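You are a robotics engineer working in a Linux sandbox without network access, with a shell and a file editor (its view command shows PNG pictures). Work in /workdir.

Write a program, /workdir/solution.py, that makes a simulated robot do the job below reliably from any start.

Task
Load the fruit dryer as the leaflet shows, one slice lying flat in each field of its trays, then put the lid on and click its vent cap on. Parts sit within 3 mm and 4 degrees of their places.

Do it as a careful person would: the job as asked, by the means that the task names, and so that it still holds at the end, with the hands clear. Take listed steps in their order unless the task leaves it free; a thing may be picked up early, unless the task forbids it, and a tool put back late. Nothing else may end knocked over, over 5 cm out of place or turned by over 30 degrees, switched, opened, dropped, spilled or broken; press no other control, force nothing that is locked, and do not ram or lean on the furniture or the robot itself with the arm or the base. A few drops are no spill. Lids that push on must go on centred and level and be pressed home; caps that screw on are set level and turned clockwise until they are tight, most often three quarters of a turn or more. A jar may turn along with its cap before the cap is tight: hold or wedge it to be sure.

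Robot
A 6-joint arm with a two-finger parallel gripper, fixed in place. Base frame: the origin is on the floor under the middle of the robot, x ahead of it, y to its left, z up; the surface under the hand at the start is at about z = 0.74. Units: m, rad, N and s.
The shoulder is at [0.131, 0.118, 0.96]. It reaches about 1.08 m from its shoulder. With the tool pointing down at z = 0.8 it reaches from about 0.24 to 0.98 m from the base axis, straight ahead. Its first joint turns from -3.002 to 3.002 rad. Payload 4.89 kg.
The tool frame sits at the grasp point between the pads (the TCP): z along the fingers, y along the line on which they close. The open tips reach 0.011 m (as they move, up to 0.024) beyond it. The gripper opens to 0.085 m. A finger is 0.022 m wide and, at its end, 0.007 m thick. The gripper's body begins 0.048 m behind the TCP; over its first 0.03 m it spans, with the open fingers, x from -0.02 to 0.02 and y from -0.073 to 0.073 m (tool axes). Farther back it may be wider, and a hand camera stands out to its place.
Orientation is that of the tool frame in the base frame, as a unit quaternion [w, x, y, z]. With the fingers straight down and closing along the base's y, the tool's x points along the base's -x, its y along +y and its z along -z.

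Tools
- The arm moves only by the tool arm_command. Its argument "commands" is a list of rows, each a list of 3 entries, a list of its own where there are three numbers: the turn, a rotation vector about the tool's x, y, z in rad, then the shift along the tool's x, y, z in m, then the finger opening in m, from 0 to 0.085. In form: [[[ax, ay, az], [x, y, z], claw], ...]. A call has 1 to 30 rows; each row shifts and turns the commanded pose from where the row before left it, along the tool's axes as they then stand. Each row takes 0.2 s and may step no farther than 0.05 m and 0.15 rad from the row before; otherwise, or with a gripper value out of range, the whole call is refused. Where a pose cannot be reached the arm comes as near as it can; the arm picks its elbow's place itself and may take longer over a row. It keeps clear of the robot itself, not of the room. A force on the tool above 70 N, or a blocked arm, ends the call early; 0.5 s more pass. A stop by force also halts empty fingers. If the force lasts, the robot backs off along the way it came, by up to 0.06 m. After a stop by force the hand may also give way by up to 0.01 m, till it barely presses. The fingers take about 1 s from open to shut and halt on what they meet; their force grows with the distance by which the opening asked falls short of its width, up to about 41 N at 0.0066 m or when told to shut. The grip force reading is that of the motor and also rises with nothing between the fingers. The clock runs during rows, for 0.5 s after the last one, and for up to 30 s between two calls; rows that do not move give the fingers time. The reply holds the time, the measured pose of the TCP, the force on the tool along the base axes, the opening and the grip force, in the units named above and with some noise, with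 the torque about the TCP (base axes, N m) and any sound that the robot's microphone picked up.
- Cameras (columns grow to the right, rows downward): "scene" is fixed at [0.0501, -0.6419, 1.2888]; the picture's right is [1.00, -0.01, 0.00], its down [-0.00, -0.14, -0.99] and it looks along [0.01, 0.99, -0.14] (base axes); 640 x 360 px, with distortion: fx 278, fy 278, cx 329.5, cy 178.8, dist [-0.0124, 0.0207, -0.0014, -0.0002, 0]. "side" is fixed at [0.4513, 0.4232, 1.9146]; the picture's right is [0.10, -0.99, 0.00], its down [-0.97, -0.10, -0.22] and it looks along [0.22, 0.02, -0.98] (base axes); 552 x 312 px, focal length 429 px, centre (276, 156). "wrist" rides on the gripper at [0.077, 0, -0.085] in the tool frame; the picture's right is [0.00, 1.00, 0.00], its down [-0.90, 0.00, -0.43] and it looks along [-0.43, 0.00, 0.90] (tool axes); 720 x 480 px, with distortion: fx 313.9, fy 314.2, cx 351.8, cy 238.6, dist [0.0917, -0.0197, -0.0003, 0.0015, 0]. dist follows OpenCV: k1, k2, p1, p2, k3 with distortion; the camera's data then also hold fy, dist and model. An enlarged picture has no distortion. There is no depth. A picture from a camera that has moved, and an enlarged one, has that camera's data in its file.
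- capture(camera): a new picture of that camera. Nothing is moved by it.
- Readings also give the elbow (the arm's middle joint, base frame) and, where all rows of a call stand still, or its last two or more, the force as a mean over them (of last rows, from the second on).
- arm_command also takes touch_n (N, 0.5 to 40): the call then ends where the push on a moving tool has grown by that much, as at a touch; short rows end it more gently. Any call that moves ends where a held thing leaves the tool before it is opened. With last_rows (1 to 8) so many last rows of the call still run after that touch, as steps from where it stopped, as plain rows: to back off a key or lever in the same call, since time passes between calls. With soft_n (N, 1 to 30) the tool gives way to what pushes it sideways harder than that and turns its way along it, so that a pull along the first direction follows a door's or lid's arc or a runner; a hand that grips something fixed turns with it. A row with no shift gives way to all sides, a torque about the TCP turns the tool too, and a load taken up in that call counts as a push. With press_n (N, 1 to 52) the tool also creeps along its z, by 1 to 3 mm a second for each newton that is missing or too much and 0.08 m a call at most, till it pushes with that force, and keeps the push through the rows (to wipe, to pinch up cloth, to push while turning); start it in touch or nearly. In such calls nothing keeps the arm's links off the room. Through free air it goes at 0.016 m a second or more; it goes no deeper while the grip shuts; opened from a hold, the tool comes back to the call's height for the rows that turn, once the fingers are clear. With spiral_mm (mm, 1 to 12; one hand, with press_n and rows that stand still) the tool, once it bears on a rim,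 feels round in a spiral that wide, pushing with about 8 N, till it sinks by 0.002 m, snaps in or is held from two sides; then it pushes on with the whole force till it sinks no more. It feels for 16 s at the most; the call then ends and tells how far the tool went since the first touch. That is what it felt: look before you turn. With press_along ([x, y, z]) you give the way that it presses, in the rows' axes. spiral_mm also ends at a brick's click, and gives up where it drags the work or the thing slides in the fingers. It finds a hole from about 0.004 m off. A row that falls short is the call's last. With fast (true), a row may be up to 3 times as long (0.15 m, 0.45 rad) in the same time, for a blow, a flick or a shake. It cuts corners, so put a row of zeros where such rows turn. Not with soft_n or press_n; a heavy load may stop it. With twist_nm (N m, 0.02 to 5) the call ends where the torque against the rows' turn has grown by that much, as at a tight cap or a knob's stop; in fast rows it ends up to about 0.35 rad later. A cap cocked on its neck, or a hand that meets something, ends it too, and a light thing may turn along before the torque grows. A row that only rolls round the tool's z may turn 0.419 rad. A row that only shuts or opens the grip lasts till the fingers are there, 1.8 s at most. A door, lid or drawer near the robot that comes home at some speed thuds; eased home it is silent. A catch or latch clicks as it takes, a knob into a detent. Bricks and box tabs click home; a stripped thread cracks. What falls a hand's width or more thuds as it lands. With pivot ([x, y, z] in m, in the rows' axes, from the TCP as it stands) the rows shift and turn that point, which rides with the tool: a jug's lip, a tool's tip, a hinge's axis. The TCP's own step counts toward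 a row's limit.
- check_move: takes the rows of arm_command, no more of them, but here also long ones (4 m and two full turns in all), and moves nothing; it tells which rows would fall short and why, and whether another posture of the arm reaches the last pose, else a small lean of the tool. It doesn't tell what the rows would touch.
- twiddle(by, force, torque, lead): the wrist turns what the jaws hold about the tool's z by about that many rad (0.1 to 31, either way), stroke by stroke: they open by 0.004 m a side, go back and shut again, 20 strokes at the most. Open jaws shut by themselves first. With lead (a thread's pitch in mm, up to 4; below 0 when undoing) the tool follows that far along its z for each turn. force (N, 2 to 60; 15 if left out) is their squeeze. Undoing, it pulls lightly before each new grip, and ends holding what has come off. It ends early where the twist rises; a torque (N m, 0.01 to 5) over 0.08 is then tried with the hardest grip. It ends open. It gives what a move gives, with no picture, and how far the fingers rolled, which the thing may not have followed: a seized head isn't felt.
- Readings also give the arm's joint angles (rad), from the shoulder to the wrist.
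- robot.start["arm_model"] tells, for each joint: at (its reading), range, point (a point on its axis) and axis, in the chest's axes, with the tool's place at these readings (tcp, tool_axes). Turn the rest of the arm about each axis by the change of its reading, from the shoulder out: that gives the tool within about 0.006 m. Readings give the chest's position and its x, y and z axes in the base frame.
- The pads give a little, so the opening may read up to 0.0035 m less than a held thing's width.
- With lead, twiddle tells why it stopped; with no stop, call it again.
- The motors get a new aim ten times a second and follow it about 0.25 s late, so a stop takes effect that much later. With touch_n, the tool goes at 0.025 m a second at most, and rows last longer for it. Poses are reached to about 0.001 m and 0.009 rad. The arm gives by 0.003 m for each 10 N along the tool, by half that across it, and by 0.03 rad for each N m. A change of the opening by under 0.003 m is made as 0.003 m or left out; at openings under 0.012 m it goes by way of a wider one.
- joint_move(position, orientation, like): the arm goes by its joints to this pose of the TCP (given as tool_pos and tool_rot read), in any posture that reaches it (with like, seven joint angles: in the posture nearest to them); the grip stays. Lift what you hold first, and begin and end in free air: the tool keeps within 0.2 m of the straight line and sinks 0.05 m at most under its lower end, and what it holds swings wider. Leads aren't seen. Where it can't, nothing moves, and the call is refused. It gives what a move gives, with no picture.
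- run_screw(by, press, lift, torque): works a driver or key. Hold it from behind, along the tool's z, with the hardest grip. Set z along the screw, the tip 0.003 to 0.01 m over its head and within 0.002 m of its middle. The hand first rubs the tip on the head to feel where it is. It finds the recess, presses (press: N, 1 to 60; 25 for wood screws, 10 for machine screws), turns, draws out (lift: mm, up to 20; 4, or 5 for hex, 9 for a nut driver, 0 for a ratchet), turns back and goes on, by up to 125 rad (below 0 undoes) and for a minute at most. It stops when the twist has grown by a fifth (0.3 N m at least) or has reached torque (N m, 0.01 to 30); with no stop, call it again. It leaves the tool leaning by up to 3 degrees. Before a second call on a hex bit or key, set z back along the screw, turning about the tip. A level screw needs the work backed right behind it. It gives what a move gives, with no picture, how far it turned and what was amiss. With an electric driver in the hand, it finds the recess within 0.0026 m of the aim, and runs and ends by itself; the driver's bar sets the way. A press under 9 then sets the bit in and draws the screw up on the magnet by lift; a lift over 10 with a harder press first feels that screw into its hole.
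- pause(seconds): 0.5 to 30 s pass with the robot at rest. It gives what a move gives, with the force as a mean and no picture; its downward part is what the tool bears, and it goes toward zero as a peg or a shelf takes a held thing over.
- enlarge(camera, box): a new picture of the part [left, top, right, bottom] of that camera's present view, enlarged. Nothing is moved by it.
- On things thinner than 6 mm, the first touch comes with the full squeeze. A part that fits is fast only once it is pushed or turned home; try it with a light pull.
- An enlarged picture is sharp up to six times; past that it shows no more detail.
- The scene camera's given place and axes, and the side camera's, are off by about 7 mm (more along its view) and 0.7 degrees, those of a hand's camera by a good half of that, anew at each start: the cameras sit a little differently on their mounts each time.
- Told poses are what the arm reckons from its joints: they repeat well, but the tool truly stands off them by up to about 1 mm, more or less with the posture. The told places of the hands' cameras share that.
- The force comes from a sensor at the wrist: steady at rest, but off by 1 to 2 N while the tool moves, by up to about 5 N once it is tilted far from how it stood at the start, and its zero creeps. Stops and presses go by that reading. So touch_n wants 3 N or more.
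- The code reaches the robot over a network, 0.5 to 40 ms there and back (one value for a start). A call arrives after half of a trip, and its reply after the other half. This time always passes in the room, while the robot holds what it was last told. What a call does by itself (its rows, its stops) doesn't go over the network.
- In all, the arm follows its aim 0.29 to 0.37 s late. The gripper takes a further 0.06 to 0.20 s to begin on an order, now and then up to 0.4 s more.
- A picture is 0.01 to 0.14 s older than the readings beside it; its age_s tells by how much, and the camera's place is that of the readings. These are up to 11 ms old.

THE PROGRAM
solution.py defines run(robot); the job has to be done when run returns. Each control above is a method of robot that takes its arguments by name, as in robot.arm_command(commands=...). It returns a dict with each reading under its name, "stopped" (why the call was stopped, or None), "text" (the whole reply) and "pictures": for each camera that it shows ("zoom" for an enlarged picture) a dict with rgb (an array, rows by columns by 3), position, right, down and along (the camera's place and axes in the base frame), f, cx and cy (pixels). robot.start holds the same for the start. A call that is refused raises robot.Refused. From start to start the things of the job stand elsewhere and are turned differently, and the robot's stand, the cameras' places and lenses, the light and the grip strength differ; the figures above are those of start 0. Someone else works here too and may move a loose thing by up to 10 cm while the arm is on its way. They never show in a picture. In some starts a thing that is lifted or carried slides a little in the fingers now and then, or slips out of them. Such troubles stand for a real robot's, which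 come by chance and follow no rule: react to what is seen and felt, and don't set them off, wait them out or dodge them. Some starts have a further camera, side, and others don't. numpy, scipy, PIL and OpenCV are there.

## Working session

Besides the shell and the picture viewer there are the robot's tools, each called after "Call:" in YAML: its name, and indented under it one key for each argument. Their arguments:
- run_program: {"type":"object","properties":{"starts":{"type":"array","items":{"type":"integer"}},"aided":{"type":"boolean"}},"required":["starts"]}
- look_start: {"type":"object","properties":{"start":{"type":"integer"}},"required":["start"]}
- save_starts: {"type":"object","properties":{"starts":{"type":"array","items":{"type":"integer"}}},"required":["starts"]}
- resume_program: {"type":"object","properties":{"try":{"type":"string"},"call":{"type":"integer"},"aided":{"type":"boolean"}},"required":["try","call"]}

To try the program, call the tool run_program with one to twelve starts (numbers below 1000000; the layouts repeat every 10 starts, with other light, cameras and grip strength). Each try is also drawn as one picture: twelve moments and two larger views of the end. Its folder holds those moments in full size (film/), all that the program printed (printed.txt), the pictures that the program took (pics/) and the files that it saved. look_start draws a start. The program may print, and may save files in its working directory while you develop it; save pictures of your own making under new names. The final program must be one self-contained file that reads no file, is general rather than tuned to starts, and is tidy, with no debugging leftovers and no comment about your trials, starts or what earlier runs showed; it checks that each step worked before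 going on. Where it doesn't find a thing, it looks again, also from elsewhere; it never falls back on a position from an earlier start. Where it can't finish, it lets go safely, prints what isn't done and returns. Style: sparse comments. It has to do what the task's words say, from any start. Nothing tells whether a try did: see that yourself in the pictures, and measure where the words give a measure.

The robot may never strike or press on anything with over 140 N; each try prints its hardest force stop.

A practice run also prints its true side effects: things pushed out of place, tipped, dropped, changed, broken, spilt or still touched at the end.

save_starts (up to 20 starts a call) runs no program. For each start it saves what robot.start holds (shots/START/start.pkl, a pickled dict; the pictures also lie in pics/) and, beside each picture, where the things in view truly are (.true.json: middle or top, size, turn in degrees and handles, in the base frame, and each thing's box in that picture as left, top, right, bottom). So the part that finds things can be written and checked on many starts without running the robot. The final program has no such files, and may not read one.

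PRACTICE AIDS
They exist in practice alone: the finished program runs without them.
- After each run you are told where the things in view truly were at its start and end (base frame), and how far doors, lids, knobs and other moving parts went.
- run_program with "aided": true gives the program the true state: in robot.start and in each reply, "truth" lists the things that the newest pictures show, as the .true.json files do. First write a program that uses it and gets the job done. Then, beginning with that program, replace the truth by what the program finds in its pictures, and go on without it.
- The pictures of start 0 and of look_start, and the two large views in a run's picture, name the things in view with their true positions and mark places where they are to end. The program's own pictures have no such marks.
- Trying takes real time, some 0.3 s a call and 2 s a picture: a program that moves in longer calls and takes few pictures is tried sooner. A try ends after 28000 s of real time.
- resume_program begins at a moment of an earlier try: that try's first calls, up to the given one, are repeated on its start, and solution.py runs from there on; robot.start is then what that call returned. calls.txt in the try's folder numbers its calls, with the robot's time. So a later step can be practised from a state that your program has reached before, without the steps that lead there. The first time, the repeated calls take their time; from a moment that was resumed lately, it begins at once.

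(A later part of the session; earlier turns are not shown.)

```bash
cd /workdir && cat src/b_vis.py
```

```text
# ---------------------------------------------------------------- the parts' edges

# An edge's cue is how the Lab colour changes across it, outward; ANY takes any change.
LIGHTER, DARKER, ANY = (1, 0, 0), (-1, 0, 0), (0, 0, 0)
ALWAYS, FACING, AVERTED = (-9, 9), (0.1, 9), (-9, 0.1)


def edges(points, normals, z, cue, slant=ALWAYS, reach=1.0):
    """Rows of point, normal, cue, the slants of view that show it, and its search limit."""
    return np.array([[*point, z, *normal, 0, *cue, *slant, reach]
                     for point, normal in zip(points, normals)], float)


def bar(axis, at, side, half, z, cue, step=0.005, **options):
    along = np.linspace(-half, half, int(2 * half / step) + 1)
    order = slice(None, None, -1 if axis else 1)
    return edges([(at, t)[order] for t in along], [(side, 0)[order]] * len(along), z, cue, **options)


def outline(inset, z, cue, **options):
    half = (HALF_LENGTH - inset, HALF_WIDTH - inset)
    return np.vstack([bar(axis, side * half[axis], side, half[1 - axis] - 0.009, z, cue, 0.003, **options)
                      for axis in (0, 1) for side in (-1, 1)])


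def circle(radius, z, cue, count=60, **options):
    normals = np.array([heading(a)[:2] for a in np.arange(count) * 2 * np.pi / count])
    return edges(radius * normals, normals, z, cue, **options)


GRILLE = np.vstack([circle(r, BASE_HEIGHT, ANY) for r in np.arange(0.008, 0.056, 0.002)])
BASE = np.vstack(
    [outline(0.010, BASE_HEIGHT, DARKER, slant=(-9, 0.45)),
     outline(0.007, BASE_HEIGHT + LIP, DARKER, slant=(0.75, 9))]
    + [circle(r + step, BASE_HEIGHT + 0.0005, cue, 40, reach=0.0035)
       for r in (0.028, 0.044, 0.052) for step, cue in ((0, DARKER), (0.004, LIGHTER))])
TRAY_RIM = np.vstack([outline(WALL_WIDTH, TRAY_PITCH + LIP, LIGHTER),
                      outline(0, TRAY_PITCH, DARKER, slant=(-0.9, 0.03))])
TRAY = np.vstack(
    [TRAY_RIM, outline(0, 0, DARKER, slant=(0.03, 9), reach=0.02)]
    + [bar(0, k * SLAT_PITCH + side * 0.0023, side, 0.06, FLOOR, DARKER, 0.017, slant=(-9, 0.2), reach=0.02)
       for k in range(-11, 12) if abs(k) != 4 for side in (-1, 1)]
    + [bar(1, side * SPINE_WIDTH / 2, side, 0.1, SPINE_TOP, ANY, slant=AVERTED, reach=0.003) for side in (-1, 1)])
RIB_FEET = np.vstack([bar(0, x, 1, 0.06, FLOOR, ANY)[:, :3] for x in (-RIB_AT, RIB_AT)])
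LID_FRAME = np.vstack([outline(0, FRAME_TOP, (0, 0.3, 1)), outline(0.005, FRAME_TOP, (0, -0.3, -1))])
LID = np.vstack([outline(0, FRAME_TOP, ANY, slant=(-9, 0.03)), outline(0, 0, ANY, slant=(0.03, 9)),
                 outline(0.005, FRAME_TOP, ANY, slant=(-0.1, 9), reach=0.02),
                 outline(0.003, 0, ANY, slant=(-9, -0.2), reach=0.02)])
CAP = np.vstack([circle(CAP_RADIUS - 0.0003, CAP_HEIGHT - 0.0007, (0, 1, 0.3), slant=(-9, 0)),
                 circle(CAP_RADIUS, 0, (0, 1, 0.3), slant=(0, 9))])
SLICE_OUTLINES = {fruit: circle(SLICE_RADIUS[fruit], SLICE_HEIGHT, cue) for fruit, cue in
                  (('pineapple', (0, 0, -1)), ('orange', (0, -0.7, -0.7)), ('kiwi', (0, 0.7, -0.7)))}
SLICES = {
    'pineapple': np.vstack([circle(0.0287, SLICE_HEIGHT, (0, 0, -1), slant=AVERTED),
                            circle(0.009, SLICE_HEIGHT, (0.9, 0, 0.4), 36),
                            circle(0.0283, 0, (0, 0, -1), slant=(0.42, 9), reach=0.02)]),
    'orange': np.vstack([circle(0.0233, SLICE_HEIGHT, (0.6, -0.6, -0.5)),
                         circle(0.0263, SLICE_HEIGHT, (-0.8, 0.6, 0), reach=0.02)]),
    'kiwi': np.vstack([circle(0.0224, SLICE_HEIGHT, (0, 1, 0)),
                       circle(0.007, SLICE_HEIGHT, (-0.8, -0.6, 0), 24, reach=0.02)]),
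}
HUES = {'orange': (30, 73), 'pineapple': (63, 93), 'kiwi': (93, 135)}

# How far a pose may be from its guess: x, y, z, then turns about them.
LYING = np.array([0.02, 0.02, 0.0003, 0.002, 0.002, 0.2])
LOOSE = np.array([0.02, 0.02, 0.02, 0.2, 0.2, 0.2])


# ---------------------------------------------------------------- vision

def tool_pose(reply):
    w, x, y, z = reply['tool_rot']
    return frame(reply['tool_pos'], Rotation.from_quat([x, y, z, w]).as_matrix())


def camera_pose(picture):
    axes = np.column_stack([picture[name] for name in ('right', 'down', 'along')])
    return frame(picture['position'], Rotation.from_matrix(axes).as_matrix())


class View:
    """One picture of the hand camera."""

    def __init__(self, reply, mount, balance):
        picture = reply['pictures']['wrist']
        self.tool, self.told = tool_pose(reply), camera_pose(picture)
        self.pose = self.told @ mount
        self.focal = np.array([picture['f'], picture.get('fy', picture['f'])])
        self.centre = np.array([picture['cx'], picture['cy']])
        self.dist = picture.get('dist', np.zeros(5))
        rgb = picture['rgb'].astype(np.float32) * np.float32(balance)
        self.clear = np.zeros(rgb.shape[:2], np.uint8)
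        self.clear[3:-3, 3:-3] = 1
        for hull in hand_hulls(reply['width']):
            self.hide(carry(self.tool, hull))
        self.rgb = rgb * np.float32(0.6 / max(np.percentile(rgb[self.clear > 0].mean(1), 85), 1))
        self.lab = cv2.cvtColor(np.clip(self.rgb, 0, 1), cv2.COLOR_RGB2Lab)
        smooth = cv2.GaussianBlur(self.lab, (0, 0), 0.8)
        self.slopes = [cv2.Sobel(smooth, cv2.CV_32F, dx, 1 - dx, scale=1 / 8) for dx in (1, 0)]

    def project(self, points, pose=None):
        pose = self.pose if pose is None else pose
        local = (points - pose[:3, 3]) @ pose[:3, :3]
        x, y = np.moveaxis(local[..., :2] / np.maximum(local[..., 2:], 1e-3), -1, 0)
        k1, k2, p1, p2, k3 = self.dist
        r2 = np.minimum(x * x + y * y, 2.5)
        gain = 1 + r2 * (k1 + r2 * (k2 + r2 * k3))
        bent = np.stack([x * gain + 2 * p1 * x * y + p2 * (r2 + 2 * x * x),
                         y * gain + 2 * p2 * x * y + p1 * (r2 + 2 * y * y)], -1)
        return np.clip(bent * self.focal + self.centre, -5000, 5000)

    def hide(self, points):
        first, second = np.triu_indices(len(points))
        pixels = self.project((points[first] + points[second]) / 2)
        hull = cv2.convexHull(pixels.round().astype(np.int32))
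        cv2.fillConvexPoly(self.clear, hull, 0)
        cv2.polylines(self.clear, [hull], True, 0, 5)

    @staticmethod
    def sample(image, pixels):
        grid = pixels.astype(np.float32)
        if not grid.size:
            return np.zeros(grid.shape[:-1] + image.shape[2:], image.dtype)
        if grid.ndim == 2:
            return cv2.remap(image, grid[None], None, cv2.INTER_LINEAR)[0]
        return cv2.remap(image, grid, None, cv2.INTER_LINEAR)

    def shows(self, points):
        return self.sample(self.clear, self.project(np.atleast_2d(points))) > 0

    def colour(self, points):
        """The colours at those of the points that are in view."""
        return self.sample(self.rgb, self.project(points))[self.shows(points)]

    def strips(self, model, pose, reach, count):
        """The strength of an edge along a short line across each visible edge point."""
        model = model[model[:, 11] >= reach]
        points, normals, axis = carry(pose, model[:, :3]), model[:, 3:6] @ pose[:3, :3].T, pose[:3, 2]
        eye = self.pose[:3, 3] - points
        slant = (eye * normals).sum(1) / np.maximum(eye @ axis, 1e-3)
        seen = (slant >= model[:, 9]) & (slant < model[:, 10]) & self.shows(points)
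        model, points, normals = model[seen], points[seen], normals[seen]
        pixels = self.project(points)
        along = self.project(points + 1e-3 * np.cross(axis, normals)) - pixels
        along /= np.linalg.norm(along, axis=1, keepdims=True) + 1e-9
        across = along[:, ::-1] * (1, -1)
        scale = ((self.project(points + 1e-3 * normals) - pixels) * across).sum(1) * 1e3
        across *= np.sign(scale)[:, None]
        step = np.maximum(np.abs(scale) * reach, 2) / (count // 2)
        grid = pixels[:, None] + np.outer(step, np.arange(count) - count // 2)[..., None] * across[:, None]
        slope = sum(self.sample(image, grid + shift * along[:, None]) * across[:, None, i:i + 1]
                    for i, image in enumerate(self.slopes) for shift in (-1.5, 0, 1.5)) / 3
        cue = model[:, None, 6:9]
        strength = np.where(cue.any(2), (slope * cue).sum(2), np.linalg.norm(slope, axis=2))
        return Trace(model, pixels, across), step, strength * self.sample(self.clear, grid)

    def trace(self, model, pose, reach):
        """The edge points found within reach, and the plain ones looked for."""
        line, step, strength = self.strips(model, pose, reach, 21)
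        middle = strength[:, 1:-1]
        peak = (middle >= strength[:, :-2]) & (middle > strength[:, 2:]) & (middle > 0.6)
        rank = peak * np.sqrt(np.abs(middle)) * (1 - 0.5 * np.linspace(-0.9, 0.9, 19) ** 2)
        found = np.flatnonzero(rank.any(1))
        best = rank[found].argmax(1) + 1
        before, top, after = (strength[found, best + k] for k in (-1, 0, 1))
        offset = step[found] * (best - 10 + (before - after) / (2 * (before - 2 * top + after)))
        pixels = line.pixels[found] + offset[:, None] * line.across[found]
        return Trace(line.model[found], pixels, line.across[found]), line.model[line.model[:, 11] == 1]

    def misfit(self, trace, pose, camera=None):
        return ((self.project(carry(pose, trace.model[:, :3]), camera) - trace.pixels) * trace.across).sum(1)

    def plan(self, z, around, span, cell):
        """The picture laid on the plane at height z, and where it shows that plane."""
        steps = np.arange(-int(span / cell) * 2, int(span / cell) * 2) * cell / 2 + cell / 4
        x, y = np.meshgrid(around[0] + steps, around[1] + steps, indexing='ij')
        pixels = self.project(np.dstack([x, y, np.full_like(x, z)]))
        lab, clear = (cv2.resize(self.sample(image, pixels), None, fx=0.5, fy=0.5, interpolation=cv2.INTER_AREA)
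                      for image in (self.lab, self.clear))
        return lab, cv2.erode(clear, np.ones((5, 5))), np.array(around[:2]) + steps[0] + cell / 4

    def scan(self, model, z, yaws=(0.0,), around=None, within=0.4, count=4):
        """Level poses at height z where the model's edges fit best, with their scores."""
        cell, top = 0.002, np.median(model[:, 2])
        if around is None:
            around = self.pose[:3, 3] + self.pose[:3, 2] * 0.6 * (self.pose[2, 3] - z)
        half = int(np.hypot(*model[:, :2].T).max() / cell) + 2
        lab, clear, origin = self.plan(z + top, around, within + half * cell, cell)
        lab = cv2.GaussianBlur(lab, (0, 0), 0.6)
        dx, dy = (cv2.Sobel(lab, cv2.CV_32F, 1 - i, i, scale=1 / 8) for i in (1, 0))
        cue = model[0, 6:9]
        if cue.any():
            first, second = (d @ np.float32(cue) for d in (dx, dy))
            size = np.hypot(first, second) + 1.0
        else:
            first, second = (dx * dx - dy * dy).sum(2), 2 * (dx * dy).sum(2)
            size = (dx * dx + dy * dy).sum(2) + 1.0
        fields = [field * clear / size for field in (first, second)]
        best, best_yaw = np.full(clear.shape, -1.0), np.zeros(clear.shape)
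        for yaw in yaws:
            cells = tuple((carry(level((0, 0, 0), yaw), model[:, :3])[:, :2] / cell + half).round().astype(int).T)
            angle = (np.arctan2(model[:, 4], model[:, 3]) + yaw) * (1 if cue.any() else 2)
            sign = np.sign(model[:, 6:9] @ cue) if cue.any() else 1
            score = 0
            for field, part in zip(fields, (np.cos(angle), np.sin(angle))):
                kernel = np.zeros((2 * half + 1,) * 2, np.float32)
                np.add.at(kernel, cells, sign * part / len(model))
                score = score + cv2.filter2D(field, -1, kernel, borderType=cv2.BORDER_CONSTANT)
            best_yaw[score > best] = yaw
            best = np.maximum(best, score)
        best[:half] = best[-half:] = best[:, :half] = best[:, -half:] = -1
        places = []
        for _ in range(count):
            row, column = np.unravel_index(best.argmax(), best.shape)
            place = (*(origin + cell * np.array([row, column])), z)
            places.append((best[row, column], level(place, best_yaw[row, column])))
            cv2.circle(best, (int(column), int(row)), half // 2, -1, -1)
        return places


Trace = namedtuple('Trace', 'model pixels across')
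Fit = namedtuple('Fit', 'pose support spread')


def slopes_of(function, values):
    errors = function(values)
    steps = 1e-6 * np.eye(len(values))
    return errors, np.column_stack([(function(values + step) - errors) / 1e-6 for step in steps])


def search(view, model, guess, leeway, reach):
    """The best of many poses within reach of the guess, by rounds of drawing and picking."""
    line, step, strength = view.strips(model, guess, reach, 61)
    if len(step) < 8:
        return guess
    _, slopes = slopes_of(lambda change: view.misfit(line, altered(guess, change)) / step, np.zeros(6))
    spread = np.minimum(leeway, 18 / (np.abs(slopes).max(0) + 1e-9))
    worth = np.pad(np.maximum(strength, 0) / (np.abs(strength) + 1.5), ((0, 0), (1, 1)))
    random, best = np.random.default_rng(0), np.zeros((1, 6))
    for blur, scatter in ((2.5, 1.0), (2.0, 0.4), (1.5, 0.2), (1.0, 0.1), (0.7, 0.05)):
        draws = best[random.integers(len(best), size=1200)] + scatter * spread * random.normal(size=(1200, 6))
        draws = np.vstack([best, draws])
        cells = np.clip(draws @ slopes.T + 31.5, 0, 62).astype(int)
        score = gaussian_filter1d(worth, blur)[np.arange(len(step)), cells].mean(1)
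        best = draws[np.argsort(0.002 * ((draws / leeway) ** 2).sum(1) - score)[:30]]
    return altered(guess, best[0])


def solve(misfit, values, leeway, softnesses):
    """Least squares in pixels that heeds errors less the more they exceed the softness."""
    for softness in softnesses:
        errors, slopes = slopes_of(misfit, values)
        weighted = slopes.T * min(4.0, 200 / len(errors)) / (1 + (errors / softness) ** 2)
        information = weighted @ slopes + np.diag(leeway ** -2.0)
        values = values - np.linalg.solve(information, weighted @ errors + values / leeway ** 2)
    return values, np.linalg.inv(information)


def fit(view, model, guess, leeway, reach=0.006):
    """The pose near the guess that lays the model's edges on those in the view."""
    change = change_to(search(view, model, guess, leeway, reach) if reach > 0.003 else guess, guess)
    for reach in (0.003, 0.002, 0.0012):
        trace, sought = view.trace(model, altered(guess, change), reach)
        if min(len(trace.model), len(sought)) < 8:
            return Fit(guess, 0.0, np.inf)
        change, variance = solve(lambda values: view.misfit(trace, altered(guess, values)), change, leeway,
                                 np.maximum(reach * np.array([600, 400, 250, 250]), 0.6))
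    pose = altered(guess, change)
    met = trace.model[(np.abs(view.misfit(trace, pose)) < 1) & (trace.model[:, 11] == 1)]
    met, sought = ((rows[:, 3:5] @ [(1, -1, 0, 0), (0, 0, 1, -1)] > 0.7).sum(0) for rows in (met, sought))
    weakest = min(met[sought >= 8] / sought[sought >= 8], default=0)
    return Fit(pose, (2 * met.sum() / sought.sum() + weakest) / 3, np.sqrt(np.linalg.eigvalsh(variance[:2, :2]).max()))


def disc(pose, radii, z):
    return carry(pose, [r * heading(a) + z * UP for r in radii for a in np.arange(24) * np.pi / 12])


def tint(colours):
    """Logarithms of red over green and of green over blue."""
    return -np.diff(np.log(np.maximum(colours, 0) + 0.02), axis=-1)


def teal(colours):
    """The share of the colours that are those of the knob and the cap."""
    red, yellow = tint(colours).T
    return ((red < -0.35) & (np.abs(yellow) < 0.3)).sum() / max(len(colours), 30)


def has_flesh(view, fruit, pose):
    """Whether the colour there, leaving out glare, is that of the fruit."""
    tints = tint(view.colour(disc(pose, (0.013, 0.016, 0.019), SLICE_HEIGHT)))
    if len(tints) < 30:
        return False
    richness = np.hypot(*tints.T)
    red, yellow = np.median(tints[richness >= np.median(richness)], axis=0)
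    least, most = HUES[fruit]
    return np.hypot(red, yellow) > 0.3 and least < np.degrees(np.arctan2(yellow, red)) < most
```

```bash
cd /workdir && cat src/c_arm.py src/d_bench.py
```

```text
# ---------------------------------------------------------------- the arm

FIRST_JOINT = np.array([0.06, 0.0, 0.0])
SIDE_STEP, ARM_LENGTH, WRIST_LINK, HAND_LENGTH = 0.1333, 0.805, 0.0997, 0.2422
ROLL_LIMIT = 2.98
TOUCH = 4.0


class Arm:
    """Straight moves of the tool, with the latest readings."""

    def __init__(self, robot):
        self.robot, self.reply = robot, robot.start
        self.aim, self.opening = self.pose, min(self.width, OPEN)
        self.shoulder = robot.start['chest position'] + FIRST_JOINT

    @property
    def pose(self):
        return tool_pose(self.reply)

    @property
    def width(self):
        return self.reply['width']

    def posture(self, pose):
        """How far the arm has to stretch for a pose, and how far its last joint rolls."""
        wrist = pose[:3, 3] - HAND_LENGTH * pose[:3, 2] - self.shoulder
        swing = np.arctan2(wrist[1], wrist[0]) - np.arcsin(SIDE_STEP / max(np.hypot(*wrist[:2]), SIDE_STEP))
        side = heading(swing + np.pi / 2)
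        link = np.cross(pose[:3, 2], side)
        link /= np.linalg.norm(link)
        stretch = np.linalg.norm(wrist - SIDE_STEP * side - WRIST_LINK * link)
        return stretch, np.arctan2(link @ pose[:3, 1], -link @ pose[:3, 0])

    def reaches(self, *poses):
        return all(0.25 < stretch < ARM_LENGTH and abs(roll) < ROLL_LIMIT
                   for stretch, roll in map(self.posture, poses))

    def drawn_in(self, pose):
        for _ in range(30):
            if self.posture(pose)[0] > ARM_LENGTH:
                pose = shifted(pose, -0.005 * heading(np.arctan2(pose[1, 3], pose[0, 3])))
        return pose

    def move(self, *goals, step=0.045, **options):
        """Goes through the goals, by one length of step or one for each. Tells whether it got there."""
        poses = [self.aim]
        for goal, length in zip(goals, np.broadcast_to(step, len(goals))):
            start, change = poses[-1], change_to(goal, poses[-1])
            count = int(max(np.linalg.norm(change[:3]) / length, np.linalg.norm(change[3:]) / 0.14)) + 1
            poses += [altered(start, change * (i + 1) / count) for i in range(count)]
            if length > 0.02:
                poses.append(goal)
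        steps = [np.linalg.inv(before) @ after for before, after in zip(poses, poses[1:])]
        rows = [[turn_vector(s[:3, :3]).tolist(), s[:3, 3].tolist(), float(self.opening)] for s in steps]
        for first in range(0, len(rows), 30):
            self.reply = self.robot.arm_command(commands=rows[first:first + 30], **options)
            if self.reply['stopped']:
                self.aim = self.pose
                return False
        error = change_to(self.pose, goals[-1])
        if np.linalg.norm(error * (1, 1, 1, 0.15, 0.15, 0.15)) > 0.01:
            self.aim = self.pose
            return False
        self.aim = altered(goals[-1], 0.3 * error)
        return True

    def travel(self, goal, height):
        """Up to the height, across, and down to the goal."""
        start, end = (self.drawn_in(raised(pose, max(height - pose[2, 3], 0))) for pose in (self.aim, goal))
        path = [start, end, goal]
        roll = self.posture(end)[1] - self.posture(start)[1]
        if abs(roll) > 2:
            middle = frame((start[:3, 3] + end[:3, 3]) / 2, start[:3, :3] @ turn(UP * roll / 2))
            path.insert(1, self.drawn_in(middle))
        path = [pose for before, pose in zip([self.aim] + path, path)
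                if np.abs(change_to(pose, before)).max() > 1e-4]
        if path and not self.move(*path):
            raise Mishap(f'a move was cut short: {self.reply["stopped"] or "out of reach"}')

    def lower(self, goal, beyond=0.0):
        """Down to the goal, or that far beyond it, until a touch. Tells the height left over."""
        height = self.aim[2, 3] - goal[2, 3]
        self.move(raised(goal, max(height - 0.01, 0.008)), raised(goal, 0.007), raised(goal, -beyond),
                  step=(0.005, 0.005, 0.0012 if beyond else 0.002), touch_n=TOUCH)
        return self.pose[2, 3] - goal[2, 3]

    def grip(self, opening):
        self.opening = opening
        for _ in range(2):
            self.reply = self.robot.arm_command(commands=[[[0, 0, 0], [0, 0, 0], float(opening)]])
            if not self.reply['stopped']:
                break
            self.aim = self.pose


# ---------------------------------------------------------------- the things on the table

# outline: edges to scan for; edges: to fit; floor and contact: the heights that the finger
# tips stay above and that the pads aim at; thickness: between the pads; play: the gap a side.
Kind = namedtuple('Kind', 'outline edges height radius floor contact thickness play')
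KINDS = {
    'tray': Kind(TRAY_RIM, TRAY, TRAY_PITCH + LIP, None, FLOOR + 0.0015, 0.019, SPINE_WIDTH, 0.012),
    'lid': Kind(LID_FRAME, LID, GLASS_TOP, None, GLASS_TOP + 0.0005, 0.028, 2 * NECK_RADIUS, 0.009),
    'cap': Kind(CAP, CAP, CAP_HEIGHT, CAP_RADIUS, 0.0, 0.012, 2 * CAP_RADIUS, 0.009),
    **{fruit: Kind(SLICE_OUTLINES[fruit], SLICES[fruit], SLICE_HEIGHT, radius, 0.0, 0.006, 2 * radius - 0.003, 0.0075)
       for fruit, radius in SLICE_RADIUS.items()},
}
CAMERA_AT = np.array([0.077, 0.0, -0.085])
GAZE = np.array([-0.2, 0.0, 0.98])
ANY_YAW = np.arange(0, np.pi, 0.05)


def blocks_of(kind, pose):
    if kind == 'tray':
        return tray_blocks(pose)
    if kind == 'lid':
        return [part_block(pose, GLASS_TOP), round_block(pose, NECK_RADIUS, NECK_TOP)]
    return [round_block(pose, KINDS[kind].radius, KINDS[kind].height)]


def measure(view, kind, guess, leeway, reach=0.006):
    """The pose of a thing of this kind near the guess, or None if there is none."""
    if KINDS[kind].radius:
        leeway = leeway * (1, 1, 1, 1, 1, 0.001)
    found = fit(view, KINDS[kind].edges, guess, leeway, reach)
    if kind == 'tray' and found.support > 0.5:
        # The slats repeat, but only two of them carry a dark rib.
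        poses = [found.pose @ level((k * SLAT_PITCH, 0, 0)) for k in range(-3, 4)]
        best = min(poses, key=lambda pose: np.median(np.r_[view.colour(carry(pose, RIB_FEET))[:, 0], 1]))
        if best is not poses[3]:
            found = max(fit(view, TRAY, best, leeway, 0.003), found, key=lambda f: f.support + 0.03 * (f is not found))
    if found.support < 0.6 or found.spread > 0.003:
        return None
    if kind in SLICES and not (found.support > 0.68 and has_flesh(view, kind, found.pose)):
        return None
    if kind == 'cap' and teal(view.colour(disc(found.pose, (0.012, 0.016), CAP_HEIGHT))) < 0.4:
        return None
    return found.pose


class Bench:
    """Where the hand camera has last seen the dryer and the loose things."""

    def __init__(self, robot, arm):
        self.robot, self.arm = robot, arm
        self.mount, self.balance = np.eye(4), np.ones(3)
        self.table, self.base = 0.74, None
        self.stack = []
        self.loose = {kind: [] for kind in KINDS}

    def seat(self, number):
        """The pose of the part that lies on that many others above the base."""
        return raised(self.base, BASE_HEIGHT + number * TRAY_PITCH)

    @property
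    def top(self):
        return self.seat(len(self.stack) - 1)

    @property
    def cruise(self):
        """A height at which the tool, and what it holds, clears everything."""
        return self.table + BASE_HEIGHT + LIP + len(self.stack) * TRAY_PITCH + 0.055

    def blocks(self, but=None):
        blocks = [part_block(self.base, BASE_HEIGHT + (len(self.stack) - 1) * TRAY_PITCH)]
        blocks += blocks_of(self.stack[-1], self.top) if self.stack else [part_block(self.base, BASE_HEIGHT + LIP)]
        for kind, poses in self.loose.items():
            blocks += [block for pose in poses if pose is not but for block in blocks_of(kind, pose)]
        return blocks

    def on_stack(self, pose, margin=0.0):
        return clearance(pose[None, :3, 3] * (1, 1, 0), [part_block(self.base, 0)]) < margin

    def capture(self):
        return {**self.arm.reply, **self.robot.capture(camera='wrist')}

    def look(self):
        return View(self.capture(), self.mount, self.balance)

    def go_to_see(self, point, distance, yaw=0.0, lean=0.0):
        for lean in np.arange(lean, 1.0, 0.05):
            rotation = pointing(yaw, lean)
            pose = frame(point - rotation @ (distance * GAZE + CAMERA_AT), rotation)
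            if self.arm.reaches(pose):
                break
        self.arm.travel(self.arm.drawn_in(pose), self.cruise)

    def look_at(self, point, distance, yaw=0.0):
        self.go_to_see(point, distance, yaw)
        return self.look()

    def sweep(self):
        """Views of the table all round the robot, those near the dryer first."""
        spots = [(0.8, 0.5), (0.6, 0.25), (0.62, 0.85), (0.92, 0.9), (0.9, 0.15), (0.62, -0.35), (0.9, -0.35)]
        for radius, bearing in spots if self.base is None else spots[:5]:
            yield self.look_at(radius * heading(bearing) + self.table * UP, 0.42, bearing)

    def facing(self):
        """The yaw at which the camera looks across the dryer, away from the robot."""
        bearing = np.arctan2(self.base[1, 3], self.base[0, 3])
        return bearing + wrap(yaw_of(self.base) + np.pi / 2 - bearing, np.pi)

    def base_in(self, view):
        score, place = view.scan(GRILLE, self.table, count=1)[0]
        if score > 0.6:
            return view.scan(BASE, self.table, ANY_YAW, place[:3, 3], 0.008, count=1)[0][1]
        return None

    def find_base(self):
        self.base = None
        for view in self.sweep():
            self.base = self.base_in(view)
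            if self.base is not None:
                return self.calibrate()
        raise Unfinished('the dryer is not in sight')

    def calibrate(self):
        """Fits the camera's place on the hand, and the base, to views from several sides."""
        replies, facing = [], self.facing()
        for aside, distance, yaw, lean in ((0, 0.19, 1.3, 0), (0.16, 0.27, 0, 0), (0, 0.26, 0, 0.35),
                                           (-0.16, 0.27, 0, 0), (0, 0.19, -1.3, 0), (0, 0.19, 0, 0), (0, 0.3, 0, 0)):
            self.go_to_see(self.seat(0)[:3, 3] + aside * heading(facing + np.pi / 2), distance, facing + yaw, lean)
            replies.append(self.capture())
        views = [View(reply, np.eye(4), self.balance) for reply in replies]
        fits = [fit(view, BASE, self.base, np.array([0.01, 0.01, 0.006, 0.02, 0.02, 0.04]), 0.014) for view in views]
        if min(found.support for found in fits) < 0.6:
            raise Mishap('the dryer is not where it was')
        traces = [view.trace(BASE, found.pose, 0.0012)[0] for view, found in zip(views, fits)]

        def misfits(values):
            mount, base = altered(np.eye(4), values[:6]), altered(self.base, values[6:])
            return [view.misfit(trace, base, view.told @ mount) for view, trace in zip(views, traces)]

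        leeway = np.r_[[0.005] * 3, [0.015] * 3, [0.02] * 3, 0.0005, 0.0005, 0.1]
        values, _ = solve(lambda values: np.concatenate(misfits(values)), np.zeros(12), leeway, (30, 10, 3, 1, 1, 1))
        if max(np.median(np.abs(errors)) for errors in misfits(values)) > 0.9:
            raise Mishap('the views of the dryer disagree')
        self.mount, self.table = altered(np.eye(4), values[:6]), self.table + values[8]
        self.base = level(self.base[:3, 3] + values[6:9], yaw_of(self.base) + values[11])
        plate = views[-1].colour(carry(self.base, outline(0.016, BASE_HEIGHT, ANY)[:, :3]))
        grey = np.median(plate, axis=0)
        self.balance = self.balance * grey.mean() / grey
        self.find_knob([View(reply, self.mount, self.balance) for reply in replies])

    def find_knob(self, views):
        front = np.array(list(product(np.arange(-0.1, 0.1, 0.003), [-HALF_WIDTH - 0.008], np.arange(0.012, 0.05, 0.003))))
        sides = [self.base, self.base @ level((0, 0, 0), np.pi)]
        shares = [max(teal(view.colour(carry(side, front))) for view in views
                      if carry(np.linalg.inv(side), view.pose[:3, 3])[1] < 0.2) for side in sides]
        if max(shares) < 0.01:
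            raise Mishap('the knob of the dryer is not in sight')
        self.base = sides[np.argmax(shares)]

    def follow_stack(self, view, anywhere=True):
        """Measures the dryer anew by its topmost part. Tells whether the view shows it."""
        kind = self.stack[-1] if self.stack else None
        rise = self.top[2, 3] - self.table if kind else 0.0

        def check(guess):
            if kind:
                return measure(view, kind, guess, LYING)
            found = fit(view, BASE, guess, LYING, 0.0031)
            return found.pose if found.support > 0.7 else None

        pose = check(raised(self.base, rise))
        if pose is None and anywhere:
            guess = view.scan(KINDS[kind].outline, self.table + rise, ANY_YAW, self.base[:3, 3], 0.16, 1)[0][1] \
                if kind else self.base_in(view)
            pose = None if guess is None else check(alike(guess, self.base))
        if pose is not None:
            self.base = level((*pose[:2, 3], self.table), yaw_of(pose))
        return pose is not None

    def view_stack(self):
        """A view from above that shows the dryer where it now stands."""
        self.arm.opening = OPEN
        for distance, yaw in ((0.24, 0), (0.36, 0), (0.24, 0), (0.3, 0.7), (0.24, 0), (0.3, -0.7), (0.24, 0)):
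            before = self.base
            view = self.look_at(raised(self.seat(len(self.stack)), LIP)[:3, 3], distance, self.facing() + yaw)
            if self.follow_stack(view) and apart(before, self.base) < 0.02 and distance < 0.3:
                return view
        raise Mishap('the dryer is not where it was')

    def note(self, view, kind):
        """Brings the loose things of a kind up to date with a view, and lists those in it."""
        round_one, found = KINDS[kind].radius, []
        spacing = 0.03 if round_one else 0.14
        leeway = np.array([0.02, 0.02, 0.01, 0.01, 0.01, 0.2]) if kind in SLICES else LYING
        places = view.scan(KINDS[kind].outline, self.table + 0.01 * (kind in SLICES),
                           (0.0,) if round_one else ANY_YAW, count=10 if round_one else 4)
        for score, guess in places:
            pose = measure(view, kind, guess, leeway) if score > (0.25 if round_one else 0.35) else None
            if pose is not None and not self.on_stack(pose) and all(apart(pose, other) > spacing for other in found):
                found.append(pose)
        self.loose[kind] = found + [old for old in self.loose[kind] if all(apart(old, new) > spacing for new in found)]
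        return found

    def forget(self, kind, pose):
        self.loose[kind] = [other for other in self.loose[kind] if apart(other, pose) > 0.02]

    def survey(self):
        for view in self.sweep():
            for kind in KINDS:
                self.note(view, kind)

    def hint(self, kind):
        """Where a loose thing of this kind was last seen, the nearest to the robot."""
        if not self.loose[kind]:
            self.survey()
        if not self.loose[kind]:
            raise Mishap(f'no {kind} is in sight')
        return min(self.loose[kind], key=lambda pose: np.hypot(*pose[:2, 3]))

    def look_again(self, kind, pose):
        self.forget(kind, pose)
        view = self.look_at(pose[:3, 3], 0.36, np.arctan2(pose[1, 3], pose[0, 3]))
        for each in KINDS:
            self.note(view, each)

    def slices_in_tray(self, view):
        """The kind and pose of each slice in the topmost tray."""
        lying = []
        for fruit in SLICES:
            for score, guess in view.scan(SLICE_OUTLINES[fruit], self.top[2, 3] + FLOOR, around=self.base[:3, 3], within=0.13, count=8):
                if score > 0.25 and self.on_stack(guess):
                    pose = measure(view, fruit, guess, np.array([0.02, 0.02, 0.0005, 0.01, 0.01, 0.2]))
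                    if pose is not None and all(apart(pose, other) > 0.01 for _, other in lying):
                        lying.append((fruit, pose))
        return lying
```

```bash
cd /workdir && cat src/e_job.py; cat dbg.py dv.py build.py
```

```text
# ---------------------------------------------------------------- the job

HELD = np.array([0.005, 0.003, 0.004, 0.08, 0.08, 0.05])
MARGIN = 0.0015


def grasp(kind, thing, yaw, lean):
    """The tool's pose that holds a thing, its finger tips just clear of what lies under them."""
    shape, rotation = KINDS[kind], pointing(yaw, lean)
    tips = shape.floor + MARGIN + 0.011 * abs(np.sin(lean))
    back = tip_length(shape.thickness) - (shape.contact - tips) / np.cos(lean)
    upright = thing @ level((0, 0, 0), -yaw_of(thing))
    return upright @ frame(shape.contact * UP - back * rotation[:, 2], rotation)


class Job:
    def __init__(self, robot):
        self.arm = Arm(robot)
        self.bench = Bench(robot, self.arm)
        self.held = self.hold = self.origin = None

    def persist(self, step, *arguments, tries=6):
        for attempt in range(tries):
            try:
                return step(*arguments)
            except Mishap as mishap:
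                print(f'trying again: {mishap}')
                self.let_go()
        raise Unfinished('it went wrong too often')

    def let_go(self):
        """Puts back what the hand holds, and lifts the hand clear."""
        arm = self.arm
        if self.held and self.holding():
            try:
                self.carry_to(self.origin)
                self.set_down(self.origin, 0.02)
            except Mishap:
                pass
        self.held = None
        if arm.reply['gripper_force'] > 2:
            arm.grip(min(arm.width + 0.006, OPEN))
        arm.move(arm.drawn_in(raised(arm.aim, max(self.bench.cruise - arm.aim[2, 3], 0))), step=0.02)
        arm.grip(OPEN)

    def holding(self):
        return abs(self.arm.width - KINDS[self.held].thickness) < 0.004 and self.arm.reply['gripper_force'] > 2.5

    def choose_grasp(self, kind, thing, postures):
        """The first posture that is within reach and leaves the hand room, else the roomiest."""
        shape, blocks = KINDS[kind], self.bench.blocks(but=thing)
        hand, options = hand_points(shape.thickness + 2 * shape.play), []
        for yaw, lean in postures:
            pose = grasp(kind, thing, yaw, lean)
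            if self.arm.reaches(pose, raised(pose, 0.06)):
                options.append((min(clearance(carry(pose, hand), blocks), 0.005), -len(options), yaw, lean))
                if options[-1][0] == 0.005:
                    break
        return max(options)[2:] if options else None

    def take(self, kind, thing, postures):
        """Grips a thing where a last look shows it, and lifts it."""
        arm, bench, shape = self.arm, self.bench, KINDS[kind]
        posture = self.choose_grasp(kind, thing, postures)
        if posture is None:
            bench.forget(kind, thing)
            raise Mishap(f'the {kind} is out of reach')
        yaw, lean = posture
        arm.opening = shape.thickness + 2 * shape.play
        arm.travel(arm.drawn_in(raised(grasp(kind, thing, yaw, lean), 0.05 if shape.radius else 0.1)), bench.cruise)
        seen = measure(bench.look(), kind, thing, np.array([0.02, 0.02, 0.005, 0.01, 0.01, 0.1]), 0.01)
        if seen is None:
            bench.look_again(kind, thing)
            raise Mishap(f'the {kind} is not where it was')
        if not shape.radius:
            yaw += wrap(yaw_of(seen) - yaw_of(thing))
        self.origin = level(seen[:3, 3], yaw if shape.radius else yaw_of(seen))
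        pose = grasp(kind, self.origin, yaw, lean)
        if not shape.radius:
            arm.move(raised(pose, 0.04))
        short = arm.lower(pose)
        if short > 0.004:
            raise Mishap(f'the fingers met something above the {kind}')
        if arm.reply['stopped']:
            arm.move(raised(arm.aim, MARGIN))
        arm.grip(shape.thickness - 0.0025 if kind in SLICES else 0.0)
        self.held, self.hold = kind, np.linalg.inv(arm.pose) @ self.origin
        if not self.holding():
            self.held = None
            raise Mishap(f'the fingers missed the {kind}')
        bench.forget(kind, thing)

    def carry_to(self, target, gap=0.0):
        """Brings the held thing over the target, just high enough to pass over the dryer."""
        bench = self.bench
        pose = target @ np.linalg.inv(self.hold)
        rise = max(bench.cruise - 0.043 - target[2, 3], 0.02) + gap
        self.arm.travel(self.arm.drawn_in(raised(pose, rise)), pose[2, 3] + rise)
        if not self.holding():
            raise Mishap(f'the {self.held} slipped out of the fingers')

    def check_hold(self):
        """Measures how the thing lies in the fingers, and returns the view with it blanked out."""
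        view = self.bench.look()
        seen = measure(view, self.held, view.tool @ self.hold, HELD, 0.01)
        if seen is None:
            raise Mishap(f'the {self.held} does not lie in the fingers as it should')
        shape = KINDS[self.held]
        if shape.radius:
            body = np.vstack([disc(seen, [shape.radius], z) for z in (0, shape.height)])
            view.hide(body)
            if self.held in SLICES:
                seen = level((*body.mean(0)[:2], body[:, 2].min()), yaw_of(seen))
        self.hold = np.linalg.inv(view.tool) @ seen
        return view

    def set_down(self, target, beyond=0.004):
        """Lowers the held thing until it bears, opens, and lifts the hand off it."""
        arm, kind = self.arm, self.held
        pose = target @ np.linalg.inv(self.hold)
        short = arm.lower(pose, beyond)
        if not self.holding():
            raise Mishap(f'the {kind} slipped out of the fingers')
        if short > 0.003 and target is not self.origin:
            raise Mishap(f'the {kind} caught on something')
        arm.grip(arm.width + (0.0045 if kind in SLICES else 0.014))
        self.held = None
        arm.move(arm.drawn_in(raised(arm.aim, 0.035)), step=0.01)
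        if target is self.origin:
            self.bench.loose[kind].append(target)

    def postures(self, kind, thing, leans=(0.0, 0.1, 0.2)):
        """Yaws and leans for a tray or the lid, the same on the table as on the dryer."""
        seat = self.bench.seat(len(self.bench.stack))
        for lean, side in product(leans, (0, 1)):
            turned = (np.pi / 2 if kind == 'lid' else np.pi) + side * np.pi
            yaw = yaw_of(alike(thing, seat)) + turned
            pose = grasp(kind, seat, yaw_of(seat) + turned, lean)
            if self.arm.reaches(pose, raised(pose, 0.03)):
                yield yaw, lean

    def draw_near(self, tray):
        """Pulls a tray by its near wall to a free place where the hand reaches its middle."""
        arm, bench = self.arm, self.bench
        seen = measure(bench.look_at(tray[:3, 3], 0.3, np.arctan2(tray[1, 3], tray[0, 3])), 'tray', tray, LYING, 0.01)
        if seen is None:
            bench.look_again('tray', tray)
            raise Mishap('the tray is not where it was')
        blocks, rim = bench.blocks(but=tray), carry(seen, outline(0, 0, ANY)[::3, :3])
        shifts = sorted((np.array([x, y, 0]) for x, y in product(np.arange(-0.3, 0.1, 0.01), repeat=2)), key=np.linalg.norm)
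        for shift in shifts:
            goal = shifted(seen, shift)
            if (any(arm.reaches(raised(grasp('tray', goal, *posture), 0.13)) for posture in self.postures('tray', goal, [0]))
                    and all(clearance(rim + share * shift, blocks) > 0.008 * share for share in np.linspace(1, 0.1, 10))):
                break
        else:
            raise Mishap('there is no room to draw the tray near')
        pinches = [grasp('tray', seen @ level((x, y, 0.002)), yaw_of(seen) + side, lean)
                   for lean in (0, 0.15, -0.15, 0.3, -0.3) for x in (0.06, -0.06, 0.085, -0.085)
                   for y in (HALF_WIDTH - WALL_WIDTH / 2, WALL_WIDTH / 2 - HALF_WIDTH) for side in (0, np.pi)]
        hand = hand_points(0.025)
        pinch = next((pose for pose in pinches if arm.reaches(raised(pose, 0.05), shifted(pose, shift))
                      and clearance(carry(pose, hand), blocks) > 0.005), None)
        if pinch is None:
            raise Mishap('the tray is out of reach')
        arm.opening = 0.025
        arm.travel(raised(pinch, 0.05), bench.cruise)
        if arm.lower(pinch) > 0.004:
            raise Mishap('the fingers met something above the tray')
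        arm.grip(0.0)
        if abs(arm.width - WALL_WIDTH) > 0.003:
            raise Mishap('the fingers missed the tray')
        arm.move(shifted(pinch, shift), step=0.015)
        arm.grip(0.025)
        bench.forget('tray', tray)
        bench.loose['tray'].append(goal)

    def stack_up(self, kind):
        """Sets a tray or the lid on the dryer."""
        bench = self.bench
        bench.view_stack()
        thing = bench.hint(kind)
        if kind == 'tray' and self.choose_grasp(kind, thing, self.postures(kind, thing)) is None:
            self.draw_near(thing)
            thing = bench.hint(kind)
        self.take(kind, thing, self.postures(kind, thing))
        seat = alike(bench.seat(len(bench.stack)), self.origin)
        self.carry_to(seat)
        self.check_hold()
        self.set_down(seat)
        bench.stack.append(kind)
        view = bench.view_stack()
        seen = measure(view, kind, bench.top, LOOSE, 0.003)
        if seen is None or abs(seen[2, 3] - bench.top[2, 3]) > 0.002 or tilt_of(seen) > 0.015:
            raise Unfinished(f'the {kind} is not seated')

    def field_posture(self, fruit, field):
        """The diagonal of a field along which the fingers fit, and the lean that reaches it."""
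        bearing = np.arctan2(field[1, 3], field[0, 3])
        yaw = bearing + wrap(yaw_of(field) + np.pi / 4 - bearing, np.pi / 2)
        for lean in np.arange(0, 0.5, 0.04):
            if self.arm.reaches(raised(grasp(fruit, field, yaw, lean), 0.045)):
                return yaw, lean
        raise Unfinished('a field of the tray is out of reach')

    def lay(self, fruit, place):
        """Lays a slice in a field of the topmost tray."""
        bench = self.bench

        def field():
            return bench.top @ level((*place, FLOOR))

        yaw, lean = self.field_posture(fruit, field())
        turns = sorted(np.arange(-7, 8) * 0.25, key=abs)
        self.take(fruit, bench.hint(fruit), [(yaw + each, lean) for each in turns])
        self.carry_to(level(field()[:3, 3], yaw))
        if not bench.follow_stack(self.check_hold(), anywhere=False):
            raise Mishap('the dryer is not where it was')
        self.set_down(level(field()[:3, 3], self.field_posture(fruit, field())[0]))

    def nudge(self, fruit, piece, field):
        """Slides a slice to the middle of its field with the finger tips on its top."""
        arm = self.arm
        rotation = pointing(*self.field_posture(fruit, field))
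        tips = piece[:3, 3] + (SLICE_HEIGHT + 0.011 * abs(rotation[2, 0])) * UP
        pose = frame(tips - tip_length(0.028) * rotation[:, 2], rotation)
        arm.opening = 0.028
        arm.travel(raised(pose, 0.03), self.bench.cruise)
        if abs(arm.lower(pose, 0.004)) < 0.003:
            pressed = raised(arm.aim, -0.0006)
            arm.move(pressed, shifted(pressed, (field - piece)[:3, 3] * (1, 1, 0)), step=0.001)
        arm.move(raised(arm.aim, 0.035), step=0.01)

    def fill(self, wanted):
        bench = self.bench
        for _ in range(5 * len(wanted)):
            lying = bench.slices_in_tray(bench.view_stack())
            for place, fruit in wanted.items():
                field = bench.top @ level((*place, FLOOR))
                pieces = [piece for kind, piece in lying if kind == fruit and apart(piece, field) < 0.02]
                if not pieces:
                    self.lay(fruit, place)
                    break
                if apart(pieces[0], field) > 0.0018:
                    self.nudge(fruit, pieces[0], field)
                    break
            else:
                return
        raise Unfinished('the slices would not lie in their fields')

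    def put_cap(self):
        arm, bench = self.arm, self.bench
        bench.view_stack()
        cap = bench.hint('cap')
        bearing = np.arctan2(cap[1, 3], cap[0, 3])
        postures = [(bearing + aside + np.pi * (lean > 0.3), -lean if lean > 0.3 else lean)
                    for lean in np.arange(0, 0.9, 0.05) for aside in (0, 0.15, -0.15, 0.3, -0.3)]
        self.take('cap', cap, postures)
        turned = np.arctan2(bench.base[1, 3], bench.base[0, 3]) - bearing

        def neck():
            return level(raised(bench.top, GLASS_TOP)[:3, 3], yaw_of(self.origin) + turned)

        self.carry_to(neck())
        bench.follow_stack(self.check_hold(), anywhere=False)
        pose = neck() @ np.linalg.inv(self.hold)
        arm.move(raised(pose, NECK_TOP - GLASS_TOP + 0.004), step=0.01)
        arm.move(raised(pose, 0.001), step=0.001, touch_n=TOUCH)
        if arm.pose[2, 3] - pose[2, 3] > 0.012:
            raise Mishap('the cap caught on the neck')
        arm.grip(0.056)
        self.held = None
        arm.move(raised(arm.aim, 0.04), step=0.01)

    def press_cap(self):
        arm, bench = self.arm, self.bench
        bench.view_stack()
        rotation = pointing(bench.facing())
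        pose = frame(bench.top[:3, 3] + (GLASS_TOP + CAP_HEIGHT + tip_length(0.012)) * UP, rotation)
        arm.opening = 0.012
        arm.travel(raised(pose, 0.03), bench.cruise)
        arm.lower(pose, 0.003)
        arm.move(raised(pose, -0.012), step=0.0005, touch_n=32)
        arm.move(raised(pose, 0.03), step=0.01)
        bench.view_stack()


def run(robot):
    job = Job(robot)
    steps = [('find the dryer', job.bench.find_base), ('look over the table', job.bench.survey)]
    for number, wanted in enumerate(LEAFLET, 1):
        steps += [(f'set tray {number}', job.stack_up, 'tray'), (f'fill tray {number}', job.fill, wanted)]
    steps += [('put the lid on', job.stack_up, 'lid'), ('put the cap on', job.put_cap),
              ('click the cap home', job.press_cap)]
    for done, (_, step, *arguments) in enumerate(steps):
        try:
            job.persist(step, *arguments)
        except Unfinished as reason:
            job.let_go()
            print(f'Not done ({reason}): ' + ', '.join(name for name, *_ in steps[done:]))
            return
    print('The dryer is loaded and closed.')

# ======== debugging wrapper
import pickle as _pk, time as _tm, functools as _ft, traceback as _tb
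_LOG = open('log.txt', 'w')
def _ps(p):
    if isinstance(p, Fit): return f'{_ps(p.pose)} sup {p.support:.2f} sp {p.spread*1e3:.2f}'
    if isinstance(p, np.ndarray) and p.shape == (4, 4): return f'[{p[0,3]:.4f} {p[1,3]:.4f} {p[2,3]:.4f} y{np.degrees(yaw_of(p)):.1f} t{np.degrees(tilt_of(p)):.1f}]'
    if isinstance(p, np.ndarray): return str(p.round(4).tolist()) if p.size < 7 else '~'
    if isinstance(p, (list, tuple)): return '(' + ' '.join(map(_ps, p[:14])) + ')'
    if isinstance(p, (float, np.floating)): return f'{p:.4f}'
    if isinstance(p, View): return f'V{getattr(p, "n", "")}'
    if isinstance(p, (Job, Bench, Arm, dict)) or callable(p) or hasattr(p, '__next__'): return ''
    return str(p)
_D = [0]; _N = dict(pic=0, call=0)
def _log(*a): print('  ' * _D[0] + ' '.join(map(str, a)), file=_LOG, flush=True)
def _wrap(f, enter=True):
    @_ft.wraps(f)
    def g(*a, **k):
        head = f.__name__ + ' ' + ' '.join(map(_ps, a))
        if enter: _log('>', head)
        _D[0] += 1
        try: r = f(*a, **k)
        except Exception as e:
            _D[0] -= 1; _log('!', f.__name__, repr(e)); raise
        _D[0] -= 1
        if r is not None or not enter: _log('<', f.__name__ if enter else head, '=', _ps(r))
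        return r
    return g
for _c, _skip in ((Job, ('holding', 'postures', 'persist', 'field_posture')), (Bench, ('seat', 'blocks', 'on_stack', 'capture', 'look', 'go_to_see', 'look_at', 'sweep', 'facing', 'forget'))):
    for _n, _f in list(vars(_c).items()):
        if callable(_f) and not _n.startswith('_') and _n not in _skip: setattr(_c, _n, _wrap(_f))
Arm.lower = _wrap(Arm.lower, False)
_fit = fit
def fit(view, model, guess, leeway, reach=0.006):
    r = _fit(view, model, guess, leeway, reach)
    if r.support > 0.35 or _D[0] < 4: _log('fit', _ps(view), len(model), _ps(guess), '->', _ps(r))
    return r
_vinit = View.__init__
def _vi(self, reply, mount, balance):
    _vinit(self, reply, mount, balance); self.n = reply.get('n')
    _pk.dump((mount, balance), open(f'm{self.n:03d}.pkl', 'wb'))
View.__init__ = _vi
_KNOWN = ('time_s', 'tool_pos', 'tool_rot', 'ft_force', 'moment', 'width', 'gripper_force', 'joint angles', 'elbow', 'chest position', 'chest axes', 'joints allow', 'mean force')
class _Spy:
    def __init__(s, r): s.r = r; s.start = r.start; s.Refused = r.Refused; s.last = r.start; s.truth = {}
    def __getattr__(s, name):
        def call(**k):
            r = getattr(s.r, name)(**k); _N['call'] += 1
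            if name == 'capture':
                _N['pic'] += 1; r['n'] = _N['pic']
                d = {**{k: v for k, v in s.last.items() if k != 'pictures'}, **r}
                p = dict(d['pictures']['wrist']); p['rgb'] = cv2.imencode('.png', p['rgb'])[1]; d['pictures'] = {'wrist': p}
                _pk.dump(d, open(f'p{r["n"]:03d}.pkl', 'wb'))
                _log(f'#{_N["call"]} PIC {r["n"]}')
            else:
                s.last = r
                extra = [l for l in r['text'].split('\n') if not l.startswith(_KNOWN)]
                _log(f'#{_N["call"]} t{r["time_s"]} n{len(k.get("commands", []))}', r['tool_pos'], 'F', r['ft_force'], 'w', r['width'], r['gripper_force'], *[e[:110] for e in extra])
            return r
        return call
_run = run
def run(robot):
    t = _tm.time()
    try: _run(_Spy(robot))
    except Exception: _log(_tb.format_exc()); print(_tb.format_exc()[-600:])
    print('calls', _N, 'real', round(_tm.time() - t), 'cpu', round(_tm.process_time()))
import pickle,time,glob,json,sys
from core import *
import core
np.set_printoptions(precision=4,suppress=True,linewidth=200)
def xview(run,n,mount=None):
    d=pickle.load(open(f'runs/{run}/x_{n}.pkl','rb')); r=dict(d['read']); r['pictures']={'wrist':d['pic']}
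    for k in ('tool_pos','tool_rot','width'):
        if k not in r: r[k]=d['last'][k]
    if mount is None: c=np.load('c0.npy'); mount=frame(c[:3],turn(c[3:6]))
    return View(r,mount,np.ones(3))
def draw(v,items=(),k=1):
    im=np.clip(v.rgb*255*1.2,0,255).astype(np.uint8).copy()
    im[cv2.morphologyEx(v.clear,cv2.MORPH_GRADIENT,np.ones((2,2)))>0]=(0,120,255)
    im=cv2.resize(im,None,fx=k,fy=k,interpolation=cv2.INTER_CUBIC)
    for model,pose in items:
        for p in v.project(carry(pose,model[:,:3])): cv2.circle(im,tuple(((p+.5)*k-.5).round().astype(int)),0,(255,0,0),-1)
        t,_=v.trace(model,pose,0.0012)
        for p,e in zip(t.pixels,v.misfit(t,pose)): cv2.circle(im,tuple(((p+.5)*k-.5).round().astype(int)),1,(0,255,0) if abs(e)<1 else (255,0,255),-1)
    return im
def sheet(ims,cols=2,w=720,out='v/a.png'):
    ims=[cv2.resize(i,(w,w*i.shape[0]//i.shape[1]),interpolation=cv2.INTER_AREA) for i in ims]
    while len(ims)%cols: ims.append(np.zeros_like(ims[0]))
    cv2.imwrite(out,np.vstack([np.hstack(ims[i:i+cols]) for i in range(0,len(ims),cols)])[...,::-1])
def ps(p): return f'[{p[0,3]:.4f} {p[1,3]:.4f} {p[2,3]:.4f} yaw {np.degrees(yaw_of(p)):.2f} tilt {np.degrees(tilt_of(p)):.2f}]'
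def fs(f): return f'{ps(f.pose)} sup {f.support:.2f} sp {f.spread*1e3:.2f}'
def rdir(run): return glob.glob(f'runs/{int(run):03d}_*')[0]
def reply(run,n):
    d=pickle.load(open(f'{rdir(run)}/p{n:03d}.pkl','rb')); p=d['pictures']['wrist']; p['rgb']=cv2.imdecode(p['rgb'],1); return d
def pview(run,n,mb=None):
    d=reply(run,n); m,b=mb or pickle.load(open(f'{rdir(run)}/m{n:03d}.pkl','rb'))
    v=View(d,m,b); v.truth=d.get('truth'); v.n=n; return v
def raw(run,n):
    im=reply(run,n)['pictures']['wrist']['rgb'].copy(); cv2.putText(im,f'{run}:{n}',(5,470),0,0.8,(255,255,0),2); return im
import sys,glob
src=''.join(open(f).read() for f in sorted(glob.glob('src/[a-y]_*.py'))).rstrip()+'\n'
open('core.py','w').write(src)
extra=''.join(open(f).read() for f in sys.argv[1:])
open('solution.py','w').write(src+extra)
```

```bash
cd /workdir && for s in 0 1 2 3; do echo == $s; cat runs/013_start$s/printed.txt | head -40; wc -l runs/013_start$s/log.txt; done; ls runs/013_start1 | grep -v pkl; grep -n "take kiwi" runs/013_start1/log.txt
```

```text
== 0
trying again: the pineapple does not lie in the fingers as it should
trying again: no tray is in sight
trying again: no tray is in sight
trying again: no tray is in sight
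trying again: no tray is in sight
trying again: no tray is in sight
trying again: no tray is in sight
Not done (it went wrong too often): set tray 2, fill tray 2, put the lid on, put the cap on, click the cap home
calls {'pic': 80, 'call': 238} real 781 cpu 157
1778 runs/013_start0/log.txt
== 1
trying again: the fingers missed the kiwi
trying again: the kiwi slipped out of the fingers
trying again: the fingers missed the kiwi
trying again: the fingers missed the kiwi
trying again: the fingers missed the kiwi
trying again: the fingers missed the kiwi
Not done (it went wrong too often): fill tray 2, put the lid on, put the cap on, click the cap home
calls {'pic': 70, 'call': 271} real 686 cpu 38
1513 runs/013_start1/log.txt
== 2
trying again: the pineapple does not lie in the fingers as it should
trying again: the pineapple caught on something
trying again: the pineapple caught on something
trying again: no pineapple is in sight
trying again: no pineapple is in sight
trying again: no tray is in sight
trying again: no tray is in sight
trying again: no tray is in sight
trying again: no tray is in sight
trying again: no tray is in sight
trying again: no tray is in sight
Not done (it went wrong too often): set tray 2, fill tray 2, put the lid on, put the cap on, click the cap home
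calls {'pic': 104, 'call': 333} real 1072 cpu 204
2418 runs/013_start2/log.txt
== 3
trying again: the tray is not where it was
trying again: there is no room to draw the tray near
trying again: there is no room to draw the tray near
trying again: there is no room to draw the tray near
trying again: there is no room to draw the tray near
trying again: there is no room to draw the tray near
Not done (it went wrong too often): set tray 2, fill tray 2, put the lid on, put the cap on, click the cap home
calls {'pic': 54, 'call': 178} real 445 cpu 41
1009 runs/013_start3/log.txt
calls.txt
film
film.png
log.txt
pics
printed.txt
solution.py
```

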